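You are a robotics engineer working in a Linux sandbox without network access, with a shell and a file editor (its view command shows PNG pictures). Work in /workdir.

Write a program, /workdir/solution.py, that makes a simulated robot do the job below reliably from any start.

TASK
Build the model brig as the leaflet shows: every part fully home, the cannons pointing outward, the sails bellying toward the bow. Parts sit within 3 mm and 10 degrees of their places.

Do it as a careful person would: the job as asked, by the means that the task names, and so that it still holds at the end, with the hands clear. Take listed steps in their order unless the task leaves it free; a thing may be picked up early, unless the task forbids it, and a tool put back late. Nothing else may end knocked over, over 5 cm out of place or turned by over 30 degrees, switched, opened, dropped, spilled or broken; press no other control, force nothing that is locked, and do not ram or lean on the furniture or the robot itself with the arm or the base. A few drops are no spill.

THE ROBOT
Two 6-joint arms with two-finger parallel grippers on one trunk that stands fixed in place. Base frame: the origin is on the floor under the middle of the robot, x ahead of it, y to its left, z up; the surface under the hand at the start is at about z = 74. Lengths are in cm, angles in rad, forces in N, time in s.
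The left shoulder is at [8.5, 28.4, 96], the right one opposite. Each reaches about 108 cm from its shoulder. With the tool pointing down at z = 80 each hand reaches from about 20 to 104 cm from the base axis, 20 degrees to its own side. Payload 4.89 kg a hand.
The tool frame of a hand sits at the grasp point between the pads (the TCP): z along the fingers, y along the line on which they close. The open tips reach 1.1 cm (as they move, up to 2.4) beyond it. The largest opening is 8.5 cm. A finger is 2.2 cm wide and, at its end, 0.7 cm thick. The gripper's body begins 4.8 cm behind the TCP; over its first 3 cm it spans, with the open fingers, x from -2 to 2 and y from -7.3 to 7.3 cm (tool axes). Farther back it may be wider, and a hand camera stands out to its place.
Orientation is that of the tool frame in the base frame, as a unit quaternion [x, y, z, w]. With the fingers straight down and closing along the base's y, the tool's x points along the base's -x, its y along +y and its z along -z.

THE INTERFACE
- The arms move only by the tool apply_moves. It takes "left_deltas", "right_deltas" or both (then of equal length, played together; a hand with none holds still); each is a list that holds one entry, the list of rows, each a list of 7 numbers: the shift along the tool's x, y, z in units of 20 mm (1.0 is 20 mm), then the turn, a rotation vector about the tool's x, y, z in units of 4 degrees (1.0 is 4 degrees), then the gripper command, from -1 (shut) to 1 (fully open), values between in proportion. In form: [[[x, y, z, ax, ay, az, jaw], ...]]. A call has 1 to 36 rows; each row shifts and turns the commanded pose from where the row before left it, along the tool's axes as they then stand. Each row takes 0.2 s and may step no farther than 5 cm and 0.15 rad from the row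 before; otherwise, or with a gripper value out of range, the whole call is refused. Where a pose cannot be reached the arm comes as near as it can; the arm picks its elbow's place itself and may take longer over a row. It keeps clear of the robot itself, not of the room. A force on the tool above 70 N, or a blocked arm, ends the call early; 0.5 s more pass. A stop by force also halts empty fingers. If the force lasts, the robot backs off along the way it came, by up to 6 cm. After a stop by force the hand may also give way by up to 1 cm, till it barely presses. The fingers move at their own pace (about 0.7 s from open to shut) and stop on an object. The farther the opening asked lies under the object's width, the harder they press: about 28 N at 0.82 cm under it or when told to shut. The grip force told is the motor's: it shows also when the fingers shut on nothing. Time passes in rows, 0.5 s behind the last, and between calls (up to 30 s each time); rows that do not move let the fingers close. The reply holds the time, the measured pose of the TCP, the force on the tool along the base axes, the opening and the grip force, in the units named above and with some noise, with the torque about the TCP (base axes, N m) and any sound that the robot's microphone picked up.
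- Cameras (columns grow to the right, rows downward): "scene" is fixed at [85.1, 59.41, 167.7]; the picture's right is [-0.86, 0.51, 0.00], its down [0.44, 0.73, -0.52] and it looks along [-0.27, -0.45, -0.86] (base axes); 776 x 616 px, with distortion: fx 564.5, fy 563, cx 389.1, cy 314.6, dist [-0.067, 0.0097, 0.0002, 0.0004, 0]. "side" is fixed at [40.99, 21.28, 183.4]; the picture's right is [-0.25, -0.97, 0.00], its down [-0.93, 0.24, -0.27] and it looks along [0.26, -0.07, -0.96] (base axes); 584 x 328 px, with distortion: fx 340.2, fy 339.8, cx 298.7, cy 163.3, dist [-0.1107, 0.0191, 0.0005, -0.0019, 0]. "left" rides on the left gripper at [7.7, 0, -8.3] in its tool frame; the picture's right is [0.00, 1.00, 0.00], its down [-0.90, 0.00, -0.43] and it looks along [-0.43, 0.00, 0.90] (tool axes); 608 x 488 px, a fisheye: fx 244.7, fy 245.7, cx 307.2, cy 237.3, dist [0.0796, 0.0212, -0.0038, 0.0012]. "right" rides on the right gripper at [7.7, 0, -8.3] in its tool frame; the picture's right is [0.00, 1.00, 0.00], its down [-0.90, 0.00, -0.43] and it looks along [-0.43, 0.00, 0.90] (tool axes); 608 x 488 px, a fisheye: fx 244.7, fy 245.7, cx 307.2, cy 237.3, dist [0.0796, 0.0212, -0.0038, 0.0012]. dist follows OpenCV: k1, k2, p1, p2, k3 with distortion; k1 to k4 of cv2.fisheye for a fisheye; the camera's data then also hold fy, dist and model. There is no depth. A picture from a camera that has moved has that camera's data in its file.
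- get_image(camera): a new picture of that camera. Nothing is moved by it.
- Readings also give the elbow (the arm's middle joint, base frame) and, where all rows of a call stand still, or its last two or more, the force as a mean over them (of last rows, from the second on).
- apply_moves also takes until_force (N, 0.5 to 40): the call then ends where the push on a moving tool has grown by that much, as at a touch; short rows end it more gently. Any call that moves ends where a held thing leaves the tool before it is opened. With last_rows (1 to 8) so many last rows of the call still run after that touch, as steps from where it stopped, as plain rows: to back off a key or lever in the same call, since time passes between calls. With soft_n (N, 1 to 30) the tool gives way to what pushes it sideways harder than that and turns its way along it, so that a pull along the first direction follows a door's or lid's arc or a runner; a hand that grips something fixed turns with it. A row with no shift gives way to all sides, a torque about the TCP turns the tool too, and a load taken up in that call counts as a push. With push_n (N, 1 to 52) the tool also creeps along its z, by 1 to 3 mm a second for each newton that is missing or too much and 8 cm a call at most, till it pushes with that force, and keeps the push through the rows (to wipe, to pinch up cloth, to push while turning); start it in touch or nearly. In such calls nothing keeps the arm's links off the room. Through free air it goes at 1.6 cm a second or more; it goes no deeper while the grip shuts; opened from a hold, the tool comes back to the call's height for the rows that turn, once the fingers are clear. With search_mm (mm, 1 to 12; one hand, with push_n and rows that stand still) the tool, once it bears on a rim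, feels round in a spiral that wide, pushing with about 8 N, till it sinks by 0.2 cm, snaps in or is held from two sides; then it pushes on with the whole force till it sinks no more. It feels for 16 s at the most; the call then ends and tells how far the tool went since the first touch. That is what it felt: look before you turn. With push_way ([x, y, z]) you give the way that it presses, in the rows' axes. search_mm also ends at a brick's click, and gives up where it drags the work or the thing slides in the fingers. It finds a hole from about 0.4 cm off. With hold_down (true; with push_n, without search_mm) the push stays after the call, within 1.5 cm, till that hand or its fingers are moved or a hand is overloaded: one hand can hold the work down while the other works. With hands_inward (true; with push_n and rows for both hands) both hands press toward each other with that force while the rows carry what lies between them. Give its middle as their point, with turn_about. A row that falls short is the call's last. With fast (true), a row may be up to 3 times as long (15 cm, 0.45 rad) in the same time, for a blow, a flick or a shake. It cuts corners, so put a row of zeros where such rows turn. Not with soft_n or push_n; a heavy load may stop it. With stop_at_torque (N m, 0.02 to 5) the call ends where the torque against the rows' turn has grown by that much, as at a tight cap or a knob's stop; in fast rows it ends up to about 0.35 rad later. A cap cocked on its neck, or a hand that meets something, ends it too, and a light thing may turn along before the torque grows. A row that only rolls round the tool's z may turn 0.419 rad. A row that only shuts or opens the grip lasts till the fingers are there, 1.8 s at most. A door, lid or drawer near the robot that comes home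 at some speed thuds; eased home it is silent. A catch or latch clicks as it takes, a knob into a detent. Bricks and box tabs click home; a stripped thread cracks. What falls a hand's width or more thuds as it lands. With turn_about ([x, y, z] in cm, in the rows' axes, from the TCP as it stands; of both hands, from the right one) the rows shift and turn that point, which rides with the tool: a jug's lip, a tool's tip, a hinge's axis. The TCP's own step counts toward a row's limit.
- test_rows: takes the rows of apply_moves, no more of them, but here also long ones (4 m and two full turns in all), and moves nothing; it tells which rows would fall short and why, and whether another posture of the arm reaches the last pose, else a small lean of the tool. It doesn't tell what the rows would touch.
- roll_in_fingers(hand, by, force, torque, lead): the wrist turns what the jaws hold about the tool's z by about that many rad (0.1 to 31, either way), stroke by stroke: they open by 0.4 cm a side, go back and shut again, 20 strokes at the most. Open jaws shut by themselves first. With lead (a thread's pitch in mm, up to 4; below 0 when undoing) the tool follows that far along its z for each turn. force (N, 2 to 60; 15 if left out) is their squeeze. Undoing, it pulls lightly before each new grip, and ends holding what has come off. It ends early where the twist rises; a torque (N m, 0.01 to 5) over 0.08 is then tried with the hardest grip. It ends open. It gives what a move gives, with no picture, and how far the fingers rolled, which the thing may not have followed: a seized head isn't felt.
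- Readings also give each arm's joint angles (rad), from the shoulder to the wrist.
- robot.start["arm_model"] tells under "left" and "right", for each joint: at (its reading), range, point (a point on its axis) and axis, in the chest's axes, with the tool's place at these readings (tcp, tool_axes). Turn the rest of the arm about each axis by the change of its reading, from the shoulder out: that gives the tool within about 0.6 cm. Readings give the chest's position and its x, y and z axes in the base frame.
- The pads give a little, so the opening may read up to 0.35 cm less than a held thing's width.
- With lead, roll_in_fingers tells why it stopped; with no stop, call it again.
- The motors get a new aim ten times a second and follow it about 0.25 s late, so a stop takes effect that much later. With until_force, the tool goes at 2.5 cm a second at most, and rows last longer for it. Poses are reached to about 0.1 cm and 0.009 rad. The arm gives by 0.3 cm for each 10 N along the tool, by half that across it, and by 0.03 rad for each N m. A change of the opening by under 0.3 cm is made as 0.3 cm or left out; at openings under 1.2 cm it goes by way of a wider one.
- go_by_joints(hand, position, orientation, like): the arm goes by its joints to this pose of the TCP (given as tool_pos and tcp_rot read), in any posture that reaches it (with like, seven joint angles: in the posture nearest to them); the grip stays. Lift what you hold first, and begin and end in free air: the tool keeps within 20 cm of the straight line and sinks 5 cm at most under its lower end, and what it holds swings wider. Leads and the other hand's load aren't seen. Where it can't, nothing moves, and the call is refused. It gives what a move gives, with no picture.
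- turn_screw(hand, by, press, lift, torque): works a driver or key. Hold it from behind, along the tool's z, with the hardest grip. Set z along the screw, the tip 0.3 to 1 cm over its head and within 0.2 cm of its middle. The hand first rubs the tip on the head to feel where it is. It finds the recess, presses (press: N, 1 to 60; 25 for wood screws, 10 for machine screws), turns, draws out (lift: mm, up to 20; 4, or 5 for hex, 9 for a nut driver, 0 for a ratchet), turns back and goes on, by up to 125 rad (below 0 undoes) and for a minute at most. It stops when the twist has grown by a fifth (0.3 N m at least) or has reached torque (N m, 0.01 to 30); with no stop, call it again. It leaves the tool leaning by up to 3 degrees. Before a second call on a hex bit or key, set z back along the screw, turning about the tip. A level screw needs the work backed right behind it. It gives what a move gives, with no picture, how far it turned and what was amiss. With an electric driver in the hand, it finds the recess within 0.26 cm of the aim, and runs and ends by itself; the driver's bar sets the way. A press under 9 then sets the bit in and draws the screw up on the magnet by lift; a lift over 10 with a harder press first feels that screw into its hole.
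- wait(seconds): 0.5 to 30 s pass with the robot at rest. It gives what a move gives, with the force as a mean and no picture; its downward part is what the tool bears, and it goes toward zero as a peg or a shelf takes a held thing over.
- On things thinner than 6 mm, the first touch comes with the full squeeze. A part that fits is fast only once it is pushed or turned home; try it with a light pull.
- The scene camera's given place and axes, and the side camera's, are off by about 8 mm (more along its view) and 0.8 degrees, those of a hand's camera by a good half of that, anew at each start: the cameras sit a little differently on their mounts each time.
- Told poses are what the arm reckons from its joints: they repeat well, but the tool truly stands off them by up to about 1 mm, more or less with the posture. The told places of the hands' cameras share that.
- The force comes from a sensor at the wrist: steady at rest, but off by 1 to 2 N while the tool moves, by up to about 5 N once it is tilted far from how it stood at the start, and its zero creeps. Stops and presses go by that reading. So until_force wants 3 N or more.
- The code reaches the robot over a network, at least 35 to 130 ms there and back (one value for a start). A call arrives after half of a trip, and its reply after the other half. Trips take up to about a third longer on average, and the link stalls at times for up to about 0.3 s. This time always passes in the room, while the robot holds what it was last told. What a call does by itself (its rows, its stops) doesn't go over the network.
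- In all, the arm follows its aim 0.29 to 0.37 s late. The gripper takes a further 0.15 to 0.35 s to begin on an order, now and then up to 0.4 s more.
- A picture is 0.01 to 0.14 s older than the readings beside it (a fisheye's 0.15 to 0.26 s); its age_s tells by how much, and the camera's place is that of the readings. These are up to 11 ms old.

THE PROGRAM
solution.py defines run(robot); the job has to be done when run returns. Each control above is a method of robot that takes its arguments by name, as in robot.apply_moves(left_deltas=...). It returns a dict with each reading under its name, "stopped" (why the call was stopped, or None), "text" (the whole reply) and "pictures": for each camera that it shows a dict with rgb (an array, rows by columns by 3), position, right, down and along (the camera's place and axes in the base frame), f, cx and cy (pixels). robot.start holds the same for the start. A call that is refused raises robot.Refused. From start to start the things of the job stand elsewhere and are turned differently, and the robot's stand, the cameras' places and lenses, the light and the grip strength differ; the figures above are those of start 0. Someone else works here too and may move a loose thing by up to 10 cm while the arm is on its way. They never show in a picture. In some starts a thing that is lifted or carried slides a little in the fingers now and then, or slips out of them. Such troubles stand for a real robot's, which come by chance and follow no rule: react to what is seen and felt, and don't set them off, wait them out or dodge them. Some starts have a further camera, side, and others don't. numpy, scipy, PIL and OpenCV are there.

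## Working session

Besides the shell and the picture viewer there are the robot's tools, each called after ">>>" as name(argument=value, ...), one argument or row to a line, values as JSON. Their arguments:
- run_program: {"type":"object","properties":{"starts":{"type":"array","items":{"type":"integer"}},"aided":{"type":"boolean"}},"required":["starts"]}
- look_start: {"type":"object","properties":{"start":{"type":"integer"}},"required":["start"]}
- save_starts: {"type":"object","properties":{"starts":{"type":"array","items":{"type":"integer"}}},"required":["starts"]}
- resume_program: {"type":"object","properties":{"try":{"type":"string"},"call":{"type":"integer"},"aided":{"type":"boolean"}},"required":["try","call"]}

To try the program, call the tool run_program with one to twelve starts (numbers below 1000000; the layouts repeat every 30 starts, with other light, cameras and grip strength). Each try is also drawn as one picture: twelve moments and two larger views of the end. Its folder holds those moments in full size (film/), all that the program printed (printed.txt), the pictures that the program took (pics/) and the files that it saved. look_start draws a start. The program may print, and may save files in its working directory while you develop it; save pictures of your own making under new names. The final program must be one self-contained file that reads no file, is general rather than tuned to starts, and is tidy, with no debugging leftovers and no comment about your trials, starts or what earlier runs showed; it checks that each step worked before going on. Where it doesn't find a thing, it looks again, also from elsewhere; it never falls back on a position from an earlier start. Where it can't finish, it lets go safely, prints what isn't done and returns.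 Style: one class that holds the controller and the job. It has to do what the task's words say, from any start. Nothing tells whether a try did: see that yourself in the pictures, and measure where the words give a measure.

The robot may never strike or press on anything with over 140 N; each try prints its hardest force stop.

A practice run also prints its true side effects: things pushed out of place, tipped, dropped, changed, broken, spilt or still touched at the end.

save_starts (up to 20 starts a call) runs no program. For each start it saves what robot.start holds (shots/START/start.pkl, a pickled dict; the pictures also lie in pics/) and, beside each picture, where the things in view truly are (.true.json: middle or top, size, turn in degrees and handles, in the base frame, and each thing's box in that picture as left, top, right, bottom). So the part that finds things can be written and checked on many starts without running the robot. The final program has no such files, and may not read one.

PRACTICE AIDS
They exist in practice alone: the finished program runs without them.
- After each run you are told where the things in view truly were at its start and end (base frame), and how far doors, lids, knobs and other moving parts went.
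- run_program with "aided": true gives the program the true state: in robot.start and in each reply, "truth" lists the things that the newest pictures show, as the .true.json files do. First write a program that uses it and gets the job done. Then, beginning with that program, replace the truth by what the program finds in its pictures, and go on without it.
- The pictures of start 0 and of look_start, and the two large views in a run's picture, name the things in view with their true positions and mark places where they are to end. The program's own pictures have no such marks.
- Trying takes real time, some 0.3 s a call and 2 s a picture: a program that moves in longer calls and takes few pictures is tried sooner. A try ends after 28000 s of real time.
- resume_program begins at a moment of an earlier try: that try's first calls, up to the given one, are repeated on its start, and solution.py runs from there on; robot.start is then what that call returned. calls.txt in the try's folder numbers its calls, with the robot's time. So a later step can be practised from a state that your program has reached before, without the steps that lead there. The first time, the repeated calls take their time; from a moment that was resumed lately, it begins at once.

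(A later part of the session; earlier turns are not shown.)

```bash
cd /workdir && ls && wc -l src/* && cat mk.sh && cat dev_tail.py && cat src/a_geom.py src/b_shape.py
```

```text
__pycache__
cam.py
col.npy
col1.py
col2.py
col3.py
deckfit.pkl
deckfit.py
deckfit2.py
det.sh
dev_head.py
dev_tail.py
devbase.py
devlib.py
dims.py
ed.py
endview.py
exp_tail.py
h1.txt
h2.txt
lib.py
meas.py
meas2.py
mk.sh
mont.py
o.png
old
pics
rect.py
runs
shots
solution.py
src
start0
sumlog.py
t1.py
t10.py
t11.py
t12.py
t13.py
t14.py
t15.py
t16.py
t17.py
t18.py
t19.py
t2.py
t20.py
t21.py
t22.py
t23.py
t24.py
t25.py
t26.py
t27.py
t28.py
t29.py
t3.py
t4.py
t5.py
t6.py
t7.py
t8.py
t9.py
v
   77 src/a_geom.py
  139 src/b_shape.py
  148 src/c_kit.py
  114 src/d_arm.py
   59 src/e_view.py
  111 src/f_edges.py
   97 src/g_bench.py
  257 src/h_parts.py
  189 src/m_job.py
  164 src/n_survey.py
  110 src/p_plan.py
  231 src/q_do.py
 1696 total
#!/bin/bash
cd /workdir; cat src/a_*.py dev_head.py src/[b-y]_*.py dev_tail.py > solution.py; python3 -m py_compile solution.py

import pickle, time, builtins, traceback
np.set_printoptions(precision=2, suppress=True, linewidth=200)
_log = open('log.txt', 'w')
def log(*a): builtins.print(*[round(float(x), 3) if isinstance(x, (float, np.floating)) else x for x in a], file=_log, flush=True)
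NAMES={'ship cannon':'cannon','ship boat':'boat','ship helm':'helm','thick mast':'mast'}
def truth_place(x):
    n=NAMES.get(x['name'],x['name']); c=x['centre']; z=x['foot_top_z'][0]; p=pose((c[0],c[1],z))@spin(Z,x['yaw'])
    if n=='cannon': p=p@spin(Z,180)@pose((0,-0.75,0))
    if n=='pennant': p=p@pose((-1.3,0,0))
    if 'sail' in n:
        p=p@pose((-0.8,0,0)); p[2,3]=x['foot_top_z'][1]-1.72
    return n,p
def brief(p): return f'{p[:3,3]} {np.degrees(turn_of(p)).round(1)}'

class Spy:
    def __init__(s, robot): s.r=robot; s.start=robot.start; s.Refused=robot.Refused; s.n=0; s.shots=[]; s.truth={}; s.last=robot.start; s.keep(robot.start); s.t=0
    def keep(s, r):
        for x in r.get('truth') or []: s.truth[x['name'],tuple(x['centre'])]=x
    def apply_moves(s, **k):
        r=s.r.apply_moves(**k); s.n+=1; h='left' if 'left_deltas' in k else 'right'; s.last=r
        o={a:b for a,b in k.items() if 'deltas' not in a and a!='push_way'}
        log(f"  [{s.n}] t={r['clock']:.0f}",h[0],len(k[h+'_deltas'][0]),o or '',np.array(r[h+'_tool_pos']),'F',r[h+'_contact_force'],'w',r[h+'_grip_width'],(r['stopped'] or '')[:150])
        for k2 in r:
            if 'sound' in k2 or 'heard' in k2: log('SOUND',k2,r[k2])
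        return r
    def get_image(s, camera):
        r=s.r.get_image(camera=camera); s.n+=1; s.keep(r)
        p=dict(r['pictures'][camera]); p['cam']=camera; p['last']={k:v for k,v in s.last.items() if k not in('pictures','arm_model','truth')}; p['truth']=r.get('truth'); p['n']=s.n
        p['rgb']=cv2.imencode('.png',p['rgb'],[cv2.IMWRITE_PNG_COMPRESSION,1])[1]
        s.shots.append(p); log(f'  [{s.n}] picture',len(s.shots)-1,camera)
        return r

def show(x): return brief(x) if isinstance(x,np.ndarray) and x.shape==(4,4) else x
def about(t): return f'{t.kind.name} {brief(t.place)} up {t.place[2,2]:.2f} sc {t.score:.0f} sh {t.share:.2f} {"sure" if t.sure else "UNSURE"}'
class Dev(BrigBuilder):
    def note(self,*a): log(*map(show,a))
    def snap(self,hand):
        v=super().snap(hand); s=self.robot.shots[-1]
        s['world']=[(t.kind.name if t.kind else 'hull' if t is self.hull else None,t.place.copy(),t.loose) for t in self.things]
        s['load']=self.load[hand] and (self.load[hand].kind.name,self.load[hand].grip.copy())
        return v
    def refit_load(self,hand,view):
        a=self.load[hand].grip; super().refit_load(hand,view); b=self.load[hand].grip
        log('refit_load',0,'shift',b[:3,3]-a[:3,3],'turn',np.degrees(turn_of(b@inverse(a))))
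    def discover(self,views,ground):
        m=[k.name for k in self.missing()]; f=super().discover(views,ground); log('DISCOVER',len(views),'views, missing',m if len(m)<9 else len(m),'cpu',time.process_time())
        for t in f: log('   found',about(t))
        return f
    def forget_gone(self,views):
        g=super().forget_gone(views)
        if g: log('GONE',g)
        return g
    def carry_out(self,p):
        x=p.thing; log('=====',x.kind.name,'SEAT' if p.seat else 'RELAY',brief(x.place),p.hand,'cost',p.cost,'w',p.width,p.opening,p.release,'tool',brief(p.tool),'cpu',time.process_time())
        ok=super().carry_out(p)
        if not ok: log('FAILED',x.kind.name)
        return ok
    def route(self,hand,goal):
        r=super().route(hand,goal)
        if not r: log('NO ROUTE',hand,brief(goal))
        return r
for _n in ('examine','rescan','sweep','refind_ship','set_down','inspect'):
    def _f(self,*a,_n=_n,**k): log(_n.upper()); return getattr(BrigBuilder,_n)(self,*a,**k)
    setattr(Dev,_n,_f)
def run(robot):
    spy=Spy(robot); d=Dev(spy)
    if 'SKIP' in globals():
        d.inspect=lambda:0; fill=d.fill
        d.fill=lambda seats: seats[0].kind.name in SKIP or fill(seats[:1] if 'ONE' in globals() else seats)
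    try: d.build()
    except Exception: log(traceback.format_exc()); raise
    finally:
        pickle.dump(dict(shots=spy.shots,mount=d.mount,hull=d.hull.place,mat=d.mat,truth=list(spy.truth.values())),open('shots.pkl','wb')); log('cpu',time.process_time())
"""Builds the model brig of the leaflet with a two-armed robot.

Every part has a shape model. The hand cameras find the parts by fitting these models to their
pictures, a planner picks the hand and the grip that suit both the part and its seat, and the
part is eased into the seat by touch. Lengths are in cm, poses are 4 x 4 matrices.
"""
import contextlib
import functools
import itertools
from types import SimpleNamespace as Record

import cv2
import numpy as np
from scipy.spatial import ConvexHull, KDTree
from scipy.spatial.transform import Rotation

cv2.setNumThreads(1)
X, Y, Z = np.eye(3)
HANDS = ('left', 'right')


# ---------------------------------------------------------------------------------- poses

def norm(v):
    return np.sqrt((v * v).sum(-1))


def unit(v):
    return v / (norm(v)[..., None] + 1e-12)


def pose(at=(0, 0, 0), turn=(0, 0, 0)):
    """The pose with this place and this rotation vector."""
    out = np.eye(4)
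    out[:3, :3] = cv2.Rodrigues(np.array(turn, float))[0]
    out[:3, 3] = at
    return out


def spin(axis, degrees):
    return pose(turn=np.radians(degrees) * axis)


def swing(start, end):
    """The smallest rotation that takes one direction to another."""
    axis = np.cross(start, end)
    angle = np.arctan2(norm(axis), start @ end)
    return pose(turn=angle * unit(axis if norm(axis) > 1e-9 else np.cross(start, (0.6, 0.8, 0))))


def nudged(place, shift=(0, 0, 0), turn=(0, 0, 0), about=None):
    """A pose turned about a point (its own origin if none is given) and shifted, in outer axes."""
    about = place[:3, 3] if about is None else about
    return pose(about + shift, turn) @ pose(-about) @ place


def inverse(p):
    out = np.eye(4)
    out[:3, :3] = p[:3, :3].T
    out[:3, 3] = -p[:3, 3] @ p[:3, :3]
    return out


def carry(p, points):
    """Points of a frame, seen from the frame in which it has the pose p."""
    return points @ p[:3, :3].T + p[:3, 3]


def turn_of(p):
    return Rotation.from_matrix(p[:3, :3]).as_rotvec()


def angle_between(a, b):
    """The angle between two poses, in degrees."""
    return np.degrees(np.arccos(np.clip(((a[:3, :3] * b[:3, :3]).sum() - 1) / 2, -1, 1)))


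# --------------------------------------------------------------------------------- shapes

# For each paint: how far its hue scatters, and its colour from deep shade to full light.
PAINTS = {'red': (0.16, (40, 16, 9), (80, 20, 12), (125, 35, 25), (150, 90, 70)),
          'brass': (0.13, (70, 45, 8), (120, 88, 20), (150, 120, 45), (200, 180, 110)),
          'black': (0.09, (15, 12, 10), (46, 43, 36), (80, 72, 60), (115, 112, 105)),
          'brown': (0.09, (40, 26, 14), (85, 58, 37), (120, 92, 67), (160, 135, 110)),
          'tan': (0.07, (95, 66, 32), (140, 108, 62), (184, 155, 108), (215, 195, 150)),
          'white': (0.05, (95, 92, 78), (150, 152, 140), (192, 185, 175), (230, 228, 222)),
          'blue': (0.08, (30, 52, 95), (55, 93, 158), (75, 105, 160), (115, 135, 175)),
          'cloth': (0.05, (72, 76, 50), (112, 102, 72), (145, 130, 99), (175, 155, 120), (195, 187, 160), (245, 225, 200)),
          'wheel': (0.08, (60, 38, 16), (100, 70, 35), (130, 100, 58), (160, 130, 85)),
          'mat': (0.05, (20, 40, 25), (42, 74, 50), (70, 115, 92), (100, 145, 122)),
          'table': (0.045, (135, 100, 68), (190, 155, 120), (215, 175, 140), (215, 200, 175)),
          'shadow': (0.06, (35, 20, 10), (57, 35, 20))}


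def box(sx, sy, z0, z1, x=0.0, y=0.0):
    return np.array(list(itertools.product((x - sx / 2, x + sx / 2), (y - sy / 2, y + sy / 2), (z0, z1))))


def lathe(profile, start=(0, 0, 0), axis=Z, sides=16):
    """Rings (distance along the axis, radius) round an axis."""
    u = unit(np.cross(axis, Y if abs(axis[1]) < 0.9 else X))
    a = np.arange(sides)[:, None] * 2 * np.pi / sides
    ring = np.cos(a) * u + np.sin(a) * np.cross(axis, u)
    return np.concatenate([np.array(start) + t * axis + r * ring for t, r in profile])


def peg(side, z0, z1, taper):
    """A square peg whose end at z1 is chamfered."""
    tip = side - 1.2 * abs(taper)
    return np.vstack([box(side, side, z0, z1 - taper), box(tip, tip, z1, z1)])


def mirrored(points, axis):
    return np.vstack([points, np.array(points) * (1 - 2 * axis)])


def make_solid(pieces):
    """A rigid body made of convex pieces, each given by its corners."""
    hulls = [ConvexHull(piece) for piece in pieces]
    faces = [np.unique(hull.equations.round(4) + 0.0, axis=0, return_inverse=True) for hull in hulls]
    corners = np.vstack(pieces)
    middle = (corners.min(0) + corners.max(0)) / 2
    return Record(hulls=hulls, face_of=[f[1].ravel() for f in faces], corners=corners, middle=middle,
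                  planes=np.vstack([f[0] for f in faces]).astype(np.float32),
                  first=np.cumsum([0] + [len(f[0]) for f in faces[:-1]]), radius=norm(corners - middle).max())


def distance(solid, points):
    """How far points lie outside a solid (a little too short off its corners)."""
    above = solid.planes[:, :3] @ points.astype(np.float32).T + solid.planes[:, 3:]
    return np.min([piece.max(0) for piece in np.split(above, solid.first[1:])], axis=0)


def hides(solid, points, eye, grown=-0.015):
    """Which points the solid, grown by so much, hides from the eye."""
    out = np.zeros(len(points), bool)
    near = np.flatnonzero(norm(np.cross(unit(points - eye), solid.middle - eye)) < solid.radius + 0.3)
    if len(near):
        offset = solid.planes[:, 3] - np.float32(grown)
        a = points[near].astype(np.float32) @ solid.planes[:, :3].T + offset
        b = solid.planes[:, :3] @ eye.astype(np.float32) + offset
        t = a / (a - b + np.float32(1e-9))
        enters = np.maximum.reduceat(np.where(a > 0, np.where(b > 0, 2, t), 0), solid.first, axis=1)
        leaves = np.minimum.reduceat(np.where((a <= 0) & (b > 0), t, 1), solid.first, axis=1)
        out[near] = (enters < leaves).any(1)
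    return out


def edge_points(hull, face_of, planes, spacing):
    """Rows of point, way along the edge, its two faces and whether it is a sharp one."""
    rows = []
    for i, j in zip(*np.nonzero(face_of[:, None] < face_of[hull.neighbors])):
        f, g = face_of[i], face_of[hull.neighbors[i, j]]
        a, b = hull.points[np.delete(hull.simplices[i], j)]
        count = max(1, round(norm(b - a) / spacing))
        rest = [*unit(b - a), f, g, planes[f, :3] @ planes[g, :3] < 0.8]
        rows += [[*(a + (k + 0.5) / count * (b - a)), *rest] for k in range(count)]
    return np.array(rows)


def skin_points(hull, spacing):
    """Rows of point, normal and the area that it stands for."""
    a, b, c = hull.points[hull.simplices].transpose(1, 0, 2)
    area = norm(np.cross(b - a, c - a)) / 2
    k = np.arange(max(6, round(area.sum() / spacing ** 2)))
    i = np.searchsorted(np.cumsum(area), (k + 0.5) / len(k) * area.sum())
    u, v = np.sqrt((k * 0.7549 + 0.5) % 1)[:, None], ((k * 0.5698 + 0.5) % 1)[:, None]
    at = a[i] + u * (b[i] - a[i] + v * (c[i] - b[i]))
    return np.c_[at, hull.equations[i, :3], np.full(len(k), area.sum() / len(k))]


def make_shape(pieces, spacing):
    """A solid of painted pieces, with points spread over its edges and its skin."""
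    shape = make_solid([corners for corners, _ in pieces])
    edges, skin = [], []
    for hull, face_of, first, (_, paint) in zip(shape.hulls, shape.face_of, shape.first, pieces):
        rows = edge_points(hull, face_of + first, shape.planes, min(spacing, 0.5) / 2)
        edges.append(np.c_[rows, np.full(len(rows), paint != 'cloth')])
        rows = skin_points(hull, spacing)
        skin.append(np.c_[rows, np.full(len(rows), list(PAINTS).index(paint))])
    edges, skin = np.vstack(edges), np.vstack(skin)
    edges = edges[distance(shape, edges[:, :3]) > -0.02]
    skin = skin[distance(shape, skin[:, :3] + 0.01 * skin[:, 3:6]) > 0]
    cloud = np.vstack([edges[edges[:, 8] > 0, :3], skin[:, :3], shape.corners])
    shape.cloud = cloud[np.unique(np.round(cloud / spacing), axis=0, return_index=True)[1]]
    edges = edges[edges[:, 9] > 0]
    shape.edge_at, shape.edge_way = edges[:, :3], edges[:, 3:6]
    shape.edge_faces, shape.edge_sharp = edges[:, 6:8].astype(int), edges[:, 8] > 0
    shape.skin_at, shape.skin_way = skin[:, :3], skin[:, 3:6]
    shape.skin_area, shape.skin_paint = skin[:, 6], skin[:, 7].astype(int)
    shape.pieces, shape.shown = pieces, None
    return shape


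def outline(shape, eye):
    """The edge points that show from the eye, and the ways along them."""
    front = (shape.planes[:, :3] @ eye + shape.planes[:, 3] > 0)[shape.edge_faces]
    i = np.flatnonzero((front[:, 0] != front[:, 1]) | (front[:, 0] & shape.edge_sharp))
    i = i[~hides(shape, shape.edge_at[i], eye)]
    return shape.edge_at[i], shape.edge_way[i]


ROUND = np.array([[np.sqrt(1 - z * z) * np.cos(2.4 * k), np.sqrt(1 - z * z) * np.sin(2.4 * k), z]
                  for k, z in enumerate(np.linspace(-0.993, 0.993, 140))], np.float32)


def shown_areas(shape, ways, pick):
    """How much of the picked skin points' areas shows to eyes far out along these ways."""
    if shape.shown is None:
        shape.shown = np.float32(np.maximum(ROUND @ shape.skin_way.T, 0) * shape.skin_area)
        for way, areas in zip(ROUND, shape.shown):
            i = np.flatnonzero(areas)
            areas[i] *= ~hides(shape, shape.skin_at[i], shape.middle + 40 * way)
    return shape.shown[:, pick][(ways @ ROUND.T).argmax(-1)]
```

```bash
cd /workdir && cat src/c_kit.py src/d_arm.py
```

```text
# -------------------------------------------------------------------------------- the kit

TABLE_TOP, MAT_TOP, DECK_TOP = 74.0, 74.8, 82.1
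MAT_HALF, TABLE_LIP = np.array([17.0, 44.0]), 2.2

# The deck's pockets in the hull's frame (x to the bow): middle and size.
POCKETS = {'helm': [(-16.80, 0, 1.86, 2.06)], 'deck house': [(-11.70, 0, 4.65, 4.06)],
           'boat': [(1.33, 0, 3.64, 1.85)], 'mast': [(10.09, 0, 0.98, 0.98), (-6.72, 0, 0.98, 0.98)],
           'cannon': [(x, y, 1.64, 2.44) for x in (5.58, -2.91) for y in (2.9, -2.9)]}
GUNWALE = np.array([(-18.9, 3.3), (-14.6, 4.25), (-9.7, 4.85), (-4.9, 5.2), (0, 5.28), (4.9, 5.2),
                    (9.7, 4.72), (14.6, 3.5), (17.5, 1.95), (19.8, 0.3)])


def hull_pieces():
    def ring(z, length=1.0, beam=1.0):
        return mirrored(np.c_[GUNWALE * (length, beam), np.full(len(GUNWALE), z)], Y)
    pieces = [(np.vstack([ring(0, 0.99, 0.97), ring(-0.1)]), 'tan'),
              (np.vstack([ring(-0.1, 1.005, 1.03), ring(-2.5, 0.98, 1.03), ring(-6, 0.8, 0.6)]), 'black'),
              (box(30.2, 9.2, -7.3, -6.1), 'black'), (box(2.4, 0.5, -5.5, -1.5, -19.2), 'black'),
              (lathe([(0, 0.85), (1.4, 0.8)], (14.4, 0, 0), sides=8), 'brown'),
              (lathe([(0, 0.36), (10.2, 0.25)], (16.3, 0, 0.8), unit(np.array([4, 0, 1])), 6), 'brown')]
    outer, inner = ring(0), ring(0, 0.975, 0.92)
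    order = [*range(len(GUNWALE)), *range(2 * len(GUNWALE) - 1, len(GUNWALE) - 1, -1)]
    for pair in zip(order, np.roll(order, 1)):
        foot = np.vstack([outer[list(pair)], inner[list(pair)]])
        pieces.append((np.vstack([foot, foot + 0.7 * Z]), 'brown'))
    return pieces + [(box(sx, sy, -0.05, 0.004, x, y), 'brown') for row in POCKETS.values() for x, y, sx, sy in row]


def leaflet_pieces():
    return [(mirrored([(0, 21.2, 0), (14.8, 21.2, 26), (22, 21.2, 0)], Y), 'white')]


def cannon_pieces():
    barrel = lathe([(-1.35, 0.05), (-1.23, 0.3), (-0.94, 0.42), (2.6, 0.29)], (0, 0, 1.98), Y, 12)
    wheels = [(lathe([(-0.84, 0.4), (0.84, 0.4)], (0, y, 0.9), X, 10), 'black') for y in (-0.7, 0.7)]
    return [(box(1.6, 2.4, 0, 1.6), 'red'), (barrel, 'brass')] + wheels


def boat_pieces():
    def oval(profile, length, beam):
        return lathe(profile, sides=24) * (length, beam, 1)
    return [(box(3.6, 1.8, 0, 1.15), 'brown'), (oval([(1.15, 0.55), (1.6, 0.98), (2.37, 1)], 2.96, 1.11), 'white'),
            (oval([(2.27, 1), (2.38, 1)], 2.68, 0.9), 'black')] + \
           [(box(0.5, 1.7, 2.3, 2.42, x), 'tan') for x in (-1.3, 0, 1.3)]


def house_pieces():
    roof = np.vstack([box(5.0, 4.2, 3.0, 3.24), box(4.72, 3.92, 3.4, 3.4)])
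    return [(box(4.6, 4.0, 0, 3.0), 'white'), (roof, 'blue'), (box(1.78, 1.38, 3.4, 3.75), 'brown'),
            (box(4.64, 1.0, 0.78, 2.6), 'brown')] + \
           [(box(0.71, 4.04, 1.7, 2.48, x), 'black') for x in (-1.29, 0, 1.29)]


def helm_pieces():
    wheel = [(lathe([(-x, r), (x, r)], (0, 0, 2.6), X, sides), 'wheel') for x, r, sides in ((0.13, 1.22, 16), (0.55, 0.13, 8))]
    return [(box(1.8, 2.0, 0, 1.0), 'brown')] + wheel + [(box(0.39, 1.05, 1.0, 3.07, x), 'brown') for x in (-0.705, 0.705)]


def mast_pieces():
    bands = [(lathe([(z - 0.09, 0.62), (z + 0.09, 0.62)], sides=12), 'black') for z in (3.9, 5.9, 7.7)]
    return [(peg(0.92, 2.2, 0, -0.2), 'black'), (lathe([(2.2, 0.93), (2.5, 0.93)]), 'black'),
            (lathe([(2.5, 0.61), (8.8, 0.58)], sides=12), 'tan'), (box(1.65, 1.65, 8.8, 9.05), 'white'),
            (peg(0.8, 9.05, 12.2, 0.2), 'white')] + bands


def topmast_pieces():
    return [(lathe([(0, 1.7), (0.4, 1.7)], sides=24), 'black'), (box(1.6, 1.6, 0.4, 1.6), 'white'),
            (box(1.57, 1.57, 1.6, 2.0), 'black'), (lathe([(2.0, 0.46), (6.27, 0.45)], sides=12), 'tan'),
            (box(1.35, 1.35, 6.27, 6.5), 'white'), (peg(0.6, 6.5, 9.5, 0.3), 'white')]


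def sail_pieces(collar, span, drop):
    ahead = collar / 2 + 0.25
    yard = lathe([(-span, 0.2), (0, 0.31), (span, 0.2)], (ahead, 0, 0.88), Y, 10)
    seams = [np.array([(0.1 * belly, y, 0.65), (0.6 + 0.85 * belly, y, -0.3 * drop),
                       (0.55 + 0.8 * belly, y, 0.8 * belly - drop)]) + ahead * X
             for y, belly in zip(np.linspace(-0.93, 0.93, 5) * span, (0, 0.75, 1, 0.75, 0))]
    cloths = [(np.vstack(seams[i:i + 2]), 'cloth') for i in range(4)]
    return [(box(collar, collar, 0, 1.66), 'brown'), (yard, 'brown')] + cloths


def pennant_pieces():
    flag = np.vstack([box(0, 0.12, 2.66, 3.86, 0.15), box(0, 0.12, 3.18, 3.22, 3.27)])
    return [(box(1.4, 1.4, 0, 1.78), 'brown'), (lathe([(1.78, 0.14), (4.0, 0.14)], sides=8), 'tan'), (flag, 'red')]


def make_kind(name, pieces, symmetry, depth, faces, stand=None, eye_side=(0, 0, 0)):
    """A kind of part.

    symmetry: in how many ways it fits its seat; depth: how far it slides in; faces: where to grip
    it (closing axis, width, middle, half breadth, half height, reluctance); stand: the pieces of what
    it is kept on and how high it sits there; eye_side: from where its seat shows past it.
    """
    return Record(name=name, shape=make_shape(pieces, 0.3), depth=depth, faces=faces, eye_side=np.array(eye_side),
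                  variants=[spin(Z, 360 / symmetry * i) for i in range(symmetry)], grips=None, rests=None, failed=[],
                  stand=stand and Record(shape=make_shape(stand[0], 0.4), place=pose(-stand[1] * Z)))


def make_kinds():
    def square(width, z, half_height, reluctance):
        return [(axis, width, (0, 0, z), width / 2, half_height, reluctance) for axis in (X, Y)]

    def pole(width, z, half_height):
        return [(unit(axis), width, (0, 0, z), 0.2, half_height, 1.5) for axis in (X, Y, X + Y, X - Y)]

    def sail(name, collar, span, drop):
        post = [(lathe([(0, 0.6), (5.22, 0.6)], sides=10), 'tan')]
        return make_kind(name, sail_pieces(collar, span, drop), 1, 3.1,
                         [(Y, collar, (0, 0, 0.83), collar / 2, 0.83, 0)], (post, 5.22), -X)

    kinds = [make_kind('cannon', cannon_pieces(), 1, 0.5,
                       [(X, 1.6, (0, 0, 0.8), 1.2, 0.8, 0), (Y, 4.1, (0, 0.7, 1.98), 0.25, 0.25, 2.7)]),
             make_kind('boat', boat_pieces(), 2, 0.5,
                       [(Y, 2.2, (0, 0, 1.9), 0.9, 0.45, 0), (X, 5.9, (0, 0, 1.95), 0.25, 0.4, 2.7)]),
             make_kind('deck house', house_pieces(), 2, 0.5,
                       [(Y, 4.2, (0, 0, 2.6), 1.5, 0.65, 0), (X, 5.0, (0, 0, 2.6), 1.5, 0.65, 0.4)]),
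             make_kind('helm', helm_pieces(), 2, 0.5,
                       [(X, 1.8, (0, 0, 2.0), 0.52, 1.05, 0), (Y, 2.9, (0, 0, 2.65), 0.2, 0.3, 2.7)]),
             make_kind('mast', mast_pieces(), 4, 2.1, square(0.8, 10.5, 1.45, 0) + pole(1.2, 6.0, 1.5),
                       ([(box(3, 3, 0, 2.2), 'tan')], 0)),
             sail('wide sail', 1.64, 7.1, 3.9),
             make_kind('topmast', topmast_pieces(), 4, 1.4,
                       square(0.6, 7.85, 1.35, 0) + square(1.6, 1.2, 0.8, 1) + pole(0.92, 4.1, 1.2)),
             sail('narrow sail', 1.44, 5.3, 3.5),
             make_kind('pennant', pennant_pieces(), 1, 1.35, square(1.4, 0.9, 0.88, 0))]
    return {kind.name: kind for kind in kinds}


def make_seats(kinds):
    """The leaflet's steps, each a list of seats: for which kind, where on the hull, and on top of which seats."""
    def on_deck(name):
        return [Record(kind=kinds[name], under=[], part=None,
                       offset=pose((x, y, -kinds[name].depth)) @ spin(Z, 180 * (y < 0)))
                for x, y, _, _ in POCKETS[name]]

    def above(name, height, *steps):
        return [Record(kind=kinds[name], under=under, part=None, offset=nudged(under[0].offset, height * Z))
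                for under in zip(*steps)]

    masts = on_deck('mast')
    wide_sails = above('wide sail', 9.08, masts)
    topmasts = above('topmast', 10.82, masts, wide_sails)
    narrow_sails = above('narrow sail', 6.5, topmasts)
    return [on_deck('cannon'), on_deck('boat'), on_deck('deck house'), on_deck('helm'), masts, wide_sails, topmasts,
            narrow_sails, above('pennant', 8.16, topmasts, narrow_sails)]


# ------------------------------------------------------------------------------- the arms

CAMERA = np.array([7.7, 0, -8.3])
DOWN = np.diag([-1.0, 1, -1, 1])
FULL_OPENING = 8.5
GOOD_GRIP, POOR_GRIP = 2.6, 7.0


def tip_of(opening):
    """How far the fingertips reach beyond the TCP."""
    return np.sqrt(5.75 ** 2 - (opening / 2 - 0.57) ** 2) - 3.3


def hand_solid(opening):
    """Fingers, gripper, camera and wrist in the tool's frame."""
    return _hand_solid(round(float(np.clip(opening, 0, FULL_OPENING)), 1))


@functools.lru_cache(maxsize=None)
def _hand_solid(opening):
    y, z = opening / 2, tip_of(opening)
    pad = [(1.1, y, z), (1.1, y + 0.75, z), (1.1, y, z - 3.75), (1.1, y + 0.75, z - 3.75)]
    back = [(0.8, y + 0.75, z - 0.6), (0.8, y + 1.3, z - 2.2), (0.8, y + 1.4, z - 4), (0.8, y + 0.6, z - 4)]
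    links = [(1.95, y + 0.5, z - 4.2), (1.95, y + 1.6, z - 3.7), (1.95, y + 3.2, z - 4.6), (1.95, y + 3.2, z - 5.7),
             (1.95, 0.6, -8), (1.95, 6.2 + y / 4, -7.5), (1.95, 5.5, -10.5)]
    fingers = [mirrored(piece, X) * (1, side, 1) for piece in (pad, back, links) for side in (1, -1)]
    body = np.vstack([box(4, 4, -4.8, -4.8), lathe([(-7.5, 3.9), (-14, 4.1)], sides=8)])
    camera = np.vstack([box(4.2, 4.4, -11.5, -9.0, 8.4), box(2, 4.4, -7.9, -7.9, 9.0), box(2, 4, -13.5, -11, 3.5)])
    solid = make_solid(fingers + [body, lathe([(-14, 4.4), (-30, 4.8)], sides=8), camera])
    solid.screen = make_solid(fingers + [body])
    return solid


def arm_posture(hand, tool):
    """The elbow, the wrist's two joints, the hand's roll and the reach to spare.

    None if the pose is out of reach or brings the wrist too near the trunk.
    """
    side = 1 if hand == 'right' else -1
    base, along = np.array([6.0, -42.0 * side, 96.0]), tool[:3, 2]
    wrist = tool[:3, 3] - 24.2 * along
    x, y, _ = wrist - base
    if np.hypot(x, y) < 25:
        return None
    azimuth = np.arctan2(y, x) - side * np.arcsin(13.4 / np.hypot(x, y))
    outward, left = np.array([np.cos(azimuth), np.sin(azimuth), 0]), np.array([-np.sin(azimuth), np.cos(azimuth), 0])
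    link = np.cross(along, left)
    if norm(link) < 0.4:
        return None
    link = unit(link)
    bend = wrist - 10 * link - 13.4 * side * left
    span = norm(bend - base)
    roll = np.arctan2(tool[:3, 1] @ link, -tool[:3, 0] @ link)
    if not 25 < span < 81.2 or abs(roll) > 2.98 or link @ outward < -0.3:
        return None
    if any(x < 22 and z < 89.5 for x, _, z in (bend, wrist - 10 * link, wrist)):
        return None
    rise = np.arctan2(bend[2] - base[2], (bend - base) @ outward)
    rise += np.arccos((span ** 2 + 42.5 ** 2 - 39.2 ** 2) / (2 * 42.5 * span))
    elbow = base + 42.5 * (np.cos(rise) * outward + np.sin(rise) * Z)
    return Record(joints=np.array([elbow, bend, wrist - 10 * link, wrist]), roll=roll, spare=81.7 - span)


def grips_of(kind):
    """The ways to hold a part: the tool's pose in its frame, the width and how poor the hold is."""
    if kind.grips is None:
        tools, widths, costs = [], [], []
        for axis, width, middle, breadth, height, reluctance in kind.faces:
            a, b = np.meshgrid(*[np.linspace(-0.9, 0.9, 9)] * 2)
            patch = a.reshape(-1, 1) * breadth * np.cross(axis, Z) + b.reshape(-1, 1) * height * Z
            ample = min(4 * breadth * height, 2.2 * min(2 * breadth, 2.2))
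            for tilt, sense in itertools.product(range(0, 360, 15), (1, -1)):
                frame = pose(middle)
                frame[:3, :3] = spin(axis, tilt)[:3, :3] @ np.c_[np.cross(Z, sense * axis), sense * axis, -Z]
                x, _, z = (patch @ frame[:3, :3]).T
                for aside, reach in itertools.product((0, 0.25, -0.25, 0.5, -0.5, 0.9, -0.9),
                                                      (-0.4, -0.15, 0.1, 0.35, 0.6, 0.9, 1.2)):
                    area = np.mean((abs(x - aside) < 1.1) & (z < reach)) * 4 * breadth * height
                    if area > min(0.8, 0.7 * ample) and reach < z.max() + 0.45:
                        tools.append(frame @ pose((aside, 0, reach - tip_of(width))))
                        widths.append(width)
                        costs.append(reluctance + 1.2 * (1 - min(area / ample, 1)) + 0.4 * abs(aside) - 0.02 * reach)
        tips = [box(2.2, width + 1.5, tip_of(width), tip_of(width))[::2] for width in widths]
        kind.grips = Record(tools=np.array(tools), widths=np.array(widths), costs=np.array(costs), tips=np.array(tips),
                            fits={})
    return kind.grips


def grip_fits(kind, i):
    """Whether the fingers get to this grip without touching the rest of the part."""
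    grips = kind.grips
    if i not in grips.fits:
        cloud = carry(inverse(grips.tools[i]), kind.shape.cloud)
        solid = hand_solid(grips.widths[i] + 0.6)
        grips.fits[i] = all(distance(solid, cloud + back * Z).min() > 0.1 for back in (0, 1.5))
    return grips.fits[i]


def between(start, end, stride, winding=0):
    """Poses from start to end, at most a row apart; the hand rolls `winding` more full turns."""
    tilt = swing(start[:3, 2], end[:3, 2])
    rest = inverse(tilt @ start) @ end
    roll, tilt = np.arctan2(rest[1, 0], rest[0, 0]) + 2 * np.pi * winding, turn_of(tilt)
    shift = end[:3, 3] - start[:3, 3]
    count = int(max(norm(shift) / stride, np.hypot(roll, norm(tilt)) / 0.14)) + 1
    return [nudged(start, t * shift, t * tilt) @ pose(turn=t * roll * Z) for t in np.arange(1, count + 1) / count]


def aiming(target, away, yaw, tilt):
    """The tool's pose that has its camera look at a target from so far, leaning by `tilt` degrees."""
    tool = spin(Z, yaw) @ DOWN @ spin(Y, -tilt)
    return pose(target - carry(tool, CAMERA + away * Z)) @ tool
```

```bash
cd /workdir && cat src/e_view.py src/f_edges.py src/g_bench.py
```

```text
# ------------------------------------------------------------------------------- pictures

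def tones(rgb):
    """Brightness, redness and yellowness."""
    red, green, blue = np.moveaxis(np.log(rgb + np.float32(12)), -1, 0)
    return np.stack([(red + green + blue) / 3, red - green, green - blue], -1)


def balance(rgb):
    """The gains that give the mat its usual colour in this picture."""
    pixels = rgb[::4, ::4].reshape(-1, 3)
    _, redness, yellowness = tones(pixels).T
    green = pixels[(redness < -0.27) & (abs(yellowness - 0.24) < 0.16)]
    return np.float32(PAINTS['mat'][3] / np.percentile(green, 55, axis=0) if len(green) > 300 else (1, 1, 1))


def make_view(picture, mount, screens=()):
    """One picture of a hand's fisheye camera, with the solids known to stand before it."""
    told = pose(picture['position'])
    told[:3, :3] = Rotation.from_matrix(np.c_[picture['right'], picture['down'], picture['along']]).as_matrix()
    return Record(rgb=picture['rgb'], told=told, pose=told @ mount, screens=list(screens), lens=picture['dist'],
                  focal=np.array([picture['f'], picture['fy']]), centre=np.array([picture['cx'], picture['cy']]),
                  smooth=cv2.GaussianBlur(picture['rgb'], (0, 0), 0.6), gains=balance(picture['rgb']))


def project(view, points):
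    q = (points - view.pose[:3, 3]) @ view.pose[:3, :3]
    r = np.sqrt(q[..., 0] ** 2 + q[..., 1] ** 2) + 1e-9
    t = np.arctan2(r, q[..., 2])
    k, s = view.lens, np.minimum(t * t, 3)
    bent = t * (1 + s * (k[0] + s * (k[1] + s * (k[2] + s * k[3]))))
    return q[..., :2] * (bent / r)[..., None] * view.focal + view.centre


def in_frame(view, pixels):
    height, width = view.rgb.shape[:2]
    return ((norm(pixels - view.centre) < 1.2 * view.focal[0]) & (pixels > 4).all(-1)
            & (pixels[..., 0] < width - 5) & (pixels[..., 1] < height - 5))


def sees(view, points, others=()):
    """Which points lie in the picture, hidden neither by the hand nor by these other solids."""
    seen = in_frame(view, project(view, points))
    for solid, place in itertools.chain(view.screens, others):
        back, i = inverse(place), np.flatnonzero(seen)
        seen[i] = ~hides(solid, carry(back, points[i]), carry(back, view.pose[:3, 3]), 0.03)
    return seen


def sample(image, pixels):
    pixels = pixels.astype(np.float32)
    return cv2.remap(image, pixels[..., 0], pixels[..., 1], cv2.INTER_LINEAR, None, cv2.BORDER_REPLICATE)


def colours_at(view, grid):
    """The balanced colours that show at a grid's points; what is overexposed stays white."""
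    return np.minimum(sample(view.smooth, project(view, grid)) * view.gains, 255 * view.gains.min())


# ------------------------------------------------------------------------ fitting by edges

def measure_edges(view, points, ways, reach, rising=False):
    """Looks up to `reach` pixels across each edge point for the edge in the picture.

    Gives how the point's picture moves across the edge as the point moves, how many pixels
    off the edge was found, and how clear it is. `rising` edges go from dark to light.
    """
    at = project(view, points)
    along = unit(project(view, points + 0.01 * ways) - at)
    across = along[:, ::-1] * (-1, 1)
    offsets = np.arange(-reach - 1, reach + 1.1, 0.5)
    line = at[:, None] + offsets[:, None] * across[:, None]
    colours = sum(sample(view.smooth, line + k * along[:, None]) / 3 for k in (-1.2, 0, 1.2))
    change = colours[:, 2:] - colours[:, :-2]
    slope = np.maximum(change.sum(-1), 0) / 1.7 if rising else norm(change)
    before, peak, after, offsets = slope[:, :-2], slope[:, 1:-1], slope[:, 2:], offsets[2:-2]
    merit = (peak >= before) * (peak > after) * peak / (peak + (80 if rising else 25))
    pick = np.arange(len(at)), (merit * np.exp(-(offsets / reach) ** 2 / (3 if rising else 1))).argmax(1)
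    before, peak, after = before[pick], peak[pick], after[pick]
    miss = offsets[pick[1]] + np.clip(0.25 * (before - after) / (before - 2 * peak + after - 1e-6), -0.3, 0.3)
    faint = 14 * np.sqrt(colours.mean((1, 2)) / 100 + 0.3)
    gain = np.stack([((project(view, points + 0.01 * axis) - at) * across).sum(1) * 100 for axis in (X, Y, Z)], 1)
    return gain, miss, (merit[pick] > 0) * peak ** 2 / (peak ** 2 + faint ** 2)


def solve_robustly(slopes, misses, weights, stiffness, offset, scale):
    """The step that best removes the misses, heedless of strays, while a spring holds offset + step."""
    step = np.zeros(slopes.shape[1])
    for _ in range(6):
        w = weights / (1 + ((misses - slopes @ step) / scale) ** 2)
        step = np.linalg.solve(slopes.T @ (slopes * w[:, None]) + stiffness,
                               slopes.T @ (w * misses) - stiffness @ offset)
    return step


def springs(shifts, degrees, axes=np.eye(4)):
    """The stiffness of a pose that is known to about so many cm and degrees along these axes."""
    both = np.kron(np.eye(2), axes[:3, :3])
    return both @ np.diag(np.r_[shifts, np.radians(degrees)] ** -2.0) @ both.T


def fit_edges(shape, place, views, stiffness, others=(), about=None, reaches=(4, 3, 2, 1.5, 1.5)):
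    """Moves a shape till its edges lie on those in the pictures. Gives its pose and the share that do."""
    about = carry(place, shape.middle) if about is None else about
    moved, share = np.zeros(6), 0.0
    for reach in reaches:
        now, rows = nudged(place, moved[:3], moved[3:], about), []
        for view in views:
            at, way = outline(shape, carry(inverse(now), view.pose[:3, 3]))
            at, way = carry(now, at), way @ now[:3, :3].T
            seen = sees(view, at, others)
            if seen.any():
                gain, miss, clear = measure_edges(view, at[seen], way[seen], reach)
                rows.append(np.c_[gain, np.cross(at[seen] - about - moved[:3], gain), miss, clear])
        if not rows:
            return place, 0.0
        slopes, misses, clear = np.split(np.vstack(rows), [6, 7], axis=1)
        step = solve_robustly(slopes, misses[:, 0], clear[:, 0], stiffness, moved, 0.3 * reach)
        share = (clear[:, 0] * (abs(misses[:, 0] - slopes @ step) < 0.8)).sum() / (len(clear) + 10)
        moved += step
    return nudged(place, moved[:3], moved[3:], about), share


def pocket_rims():
    """Points on the rims of the deck's pockets, and the ways along them (the pocket on the left)."""
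    at, ways = [], []
    for x, y, sx, sy in itertools.chain(*POCKETS.values()):
        corners = np.array([(-1, -1, 0), (1, -1, 0), (1, 1, 0), (-1, 1, 0)]) * (sx / 2, sy / 2, 0) + (x, y, 0)
        for a, b in zip(corners, np.roll(corners, -1, 0)):
            steps = np.linspace(0.2, norm(b - a) - 0.2, round(norm(b - a) / 0.2))
            at += [a + t * unit(b - a) for t in steps]
            ways += [unit(b - a)] * len(steps)
    return np.array(at), np.array(ways)


RIMS = pocket_rims()


def measure_rims(view, hull, reach, others=()):
    """measure_edges for the pockets' rims. A wide look takes only the rims that hide their walls."""
    at, ways, eye = carry(hull, RIMS[0]), RIMS[1] @ hull[:3, :3].T, view.pose[:3, 3]
    use = sees(view, at, others) & (norm(at - eye) < (40 if reach > 2 else 27))
    if reach > 3:
        use &= (np.cross(ways, Z) * (eye - at)).sum(1) > -1
    if not use.any():
        return np.zeros((0, 3)), np.zeros((0, 3)), np.zeros(0), np.zeros(0)
    return at[use], *measure_edges(view, at[use], ways[use], reach, rising=True)


def calibrate(views, hull):
    """Fits the hull's pose and how one hand's camera truly sits. Gives both and the share of rims met."""
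    stiffness = np.diag(np.r_[0.5, 0.5, 0.5, 0.01, 0.01, 0.01, 3, 3, 0.02, 0.1, [0.015] * 3 * len(views)] ** -2.0)
    found = np.zeros(len(stiffness))
    for reach in (12, 12, 8, 8, 5, 3, 2, 2, 1.5, 1.5):
        rows = []
        for i, view in enumerate(views):
            view.pose = view.told @ pose(found[:3], found[3:6])
            place = nudged(hull, found[6:9] + found[10 + 3 * i:13 + 3 * i], found[9] * Z)
            at, gain, miss, clear = measure_rims(view, place, reach)
            own, axes = np.zeros((len(at), 3 * len(views))), view.pose[:3, :3]
            own[:, 3 * i:3 * i + 3] = gain
            rows.append(np.c_[-gain @ axes, np.cross(gain, at - view.pose[:3, 3]) @ axes, gain,
                              np.cross(at - place[:3, 3], gain)[:, 2], own, miss, clear])
        rows = np.vstack(rows)
        step = solve_robustly(rows[:, :-2], rows[:, -2], rows[:, -1], stiffness, found, 0.3 * reach)
        found += step
    met = (abs(rows[:, -2] - rows[:, :-2] @ step) < 0.8) & (rows[:, -1] > 0.3)
    return nudged(hull, found[6:9], found[9] * Z), pose(found[:3], found[3:6]), met.sum() / (len(met) + 100)


# ------------------------------------------------------------------ hull, mat and leaflet

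def level_grid(middle, size, cell, height):
    """Points of a level grid; rows run with y and columns with x."""
    x, y = np.meshgrid(*[middle[i] + np.arange(-size[i] / 2, size[i] / 2, cell) for i in (0, 1)])
    return np.dstack([x, y, np.full(x.shape, height)])


def rectified(view, grid, others=()):
    """The view's balanced colours drawn on a grid, and where it sees the grid."""
    coarse = grid[1::3, 1::3]
    seen = sees(view, coarse.reshape(-1, 3), others).reshape(coarse.shape[:2])
    seen = np.pad(seen.repeat(3, 0).repeat(3, 1), (0, 2))[:grid.shape[0], :grid.shape[1]]
    return colours_at(view, grid), seen


def mosaic(views, grid):
    """The views' colours on a grid, the nearer ones counting for more; grey where none sees it."""
    total, count = np.full(grid.shape, 1e-4), np.full(grid.shape[:2], 1e-6)
    for view in views:
        colours, seen = rectified(view, grid)
        weight = seen * (20 / norm(grid - view.pose[:3, 3])) ** 4
        total += weight[..., None] * colours
        count += weight
    return np.float32(total / count[..., None])


def find_pattern(image, grid, area, patches, yaws):
    """The pose at which patches (corners, value) on a dark area best match an image, and how well."""
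    cell = grid[0, 1, 0] - grid[0, 0, 0]
    half = int(norm(area).max() / cell) + 1

    def match(yaw):
        pattern, within = np.zeros((2, 2 * half + 1, 2 * half + 1), np.float32)
        for canvas, corners, value in [(within, area, 1)] + [(pattern, *patch) for patch in patches]:
            pixels = carry(spin(Z, yaw), corners)[:, :2] / cell + half
            cv2.fillConvexPoly(canvas, cv2.convexHull(np.int32(pixels * 16)), value, shift=4)
        pattern = (pattern - pattern[within > 0].mean()) * within
        sums = [cv2.matchTemplate(a, b, cv2.TM_CCORR) for a, b in ((image, pattern), (image, within), (image ** 2, within))]
        scatter = np.maximum(sums[2] - sums[1] ** 2 / within.sum(), 0.01 * within.sum())
        _, best, _, (column, row) = cv2.minMaxLoc(np.float32(sums[0] / np.sqrt(scatter * (pattern ** 2).sum())))
        return best, yaw, tuple(grid[row + half, column + half])

    best, yaw, at = max(map(match, max(map(match, yaws))[1] + np.arange(-4, 5)))
    return pose(at) @ spin(Z, yaw), best


def find_hull(views, near=None):
    """The hull's pose, by its light deck with the dark pockets, and how well that matches."""
    grid = level_grid((75, 5), (100, 140), 0.4, DECK_TOP) if near is None else level_grid(near[:, 3], (72, 72), 0.4, DECK_TOP)
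    yaws = range(0, 360, 6) if near is None else np.degrees(turn_of(near)[2]) + np.arange(-30, 31, 6)
    deck = mirrored(np.c_[GUNWALE, np.zeros(len(GUNWALE))], Y)
    pockets = [(box(sx - 0.4, sy - 0.4, 0, 0, x, y), 0) for x, y, sx, sy in itertools.chain(*POCKETS.values())]
    return find_pattern(mosaic(views, grid)[..., 0] / 110, grid, deck * (1.08, 1.3, 1),
                        [(deck * (0.97, 0.9, 1), 1)] + pockets, yaws)


def find_mat(views, hull):
    """The pose of the green mat under the hull, with x away from the robot."""
    grid = level_grid(hull[:, 3], (130, 136), 0.4, MAT_TOP - 0.2)
    green = -2.5 * np.clip(tones(mosaic(views, grid))[..., 1], -0.35, 0.05)
    area, mat = box(*(2 * MAT_HALF + 4), 0, 0), box(*(2 * MAT_HALF - 0.4), 0, 0)
    return nudged(find_pattern(green, grid, area, [(mat, 1)], range(-60, 61, 5))[0], 0.2 * Z)


def find_leaflet(views, mat):
    """The pose of the leaflet's lower edge, white on the table behind the mat, and how well that matches."""
    grid = level_grid(carry(mat, (MAT_HALF[0] + 8) * X), (76, 110), 0.4, TABLE_TOP)
    white = -4 * np.clip(tones(mosaic(views, grid))[..., 1:].sum(-1), 0.05, 0.4)
    return find_pattern(white, grid, box(5, 50, 0, 0), [(box(2.5, 42, 0, 0, 1.25), 1)], range(-42, 43, 6))


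def over_mat(mat, points, margin):
    return (abs((points[..., :2] - mat[:2, 3]) @ mat[:2, :2]) < MAT_HALF + margin).all(-1)


def bench_ground(mat, middle, half):
    """A stretch of the mat and the table: how high its points lie, and what they show."""
    def shows(points):
        on_table = (points[..., :2] - mat[:2, 3]) @ mat[:2, 0] > -MAT_HALF[0] - TABLE_LIP
        return np.where(over_mat(mat, points, -0.6), ON_MAT, ON_TABLE * on_table)
    return Record(level=MAT_TOP, low=middle[:2] - half, high=middle[:2] + half, shows=shows,
                  height=lambda points: np.where(over_mat(mat, points, -0.3), MAT_TOP, TABLE_TOP))


def deck_ground(hull):
    """The same for the deck."""
    def shows(points):
        x, y, _ = np.moveaxis(carry(inverse(hull), points), -1, 0)
        bare = abs(y) < np.interp(x, *GUNWALE.T, left=0, right=0) - 0.5
        for at_x, at_y, sx, sy in itertools.chain(*POCKETS.values()):
            bare &= (abs(x - at_x) > sx / 2 + 0.1) | (abs(y - at_y) > sy / 2 + 0.1)
        return ON_DECK * bare
    return Record(level=DECK_TOP, low=hull[:2, 3] - 20, high=hull[:2, 3] + 20, shows=shows,
                  height=lambda points: np.full(points.shape[:-1], DECK_TOP))
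```

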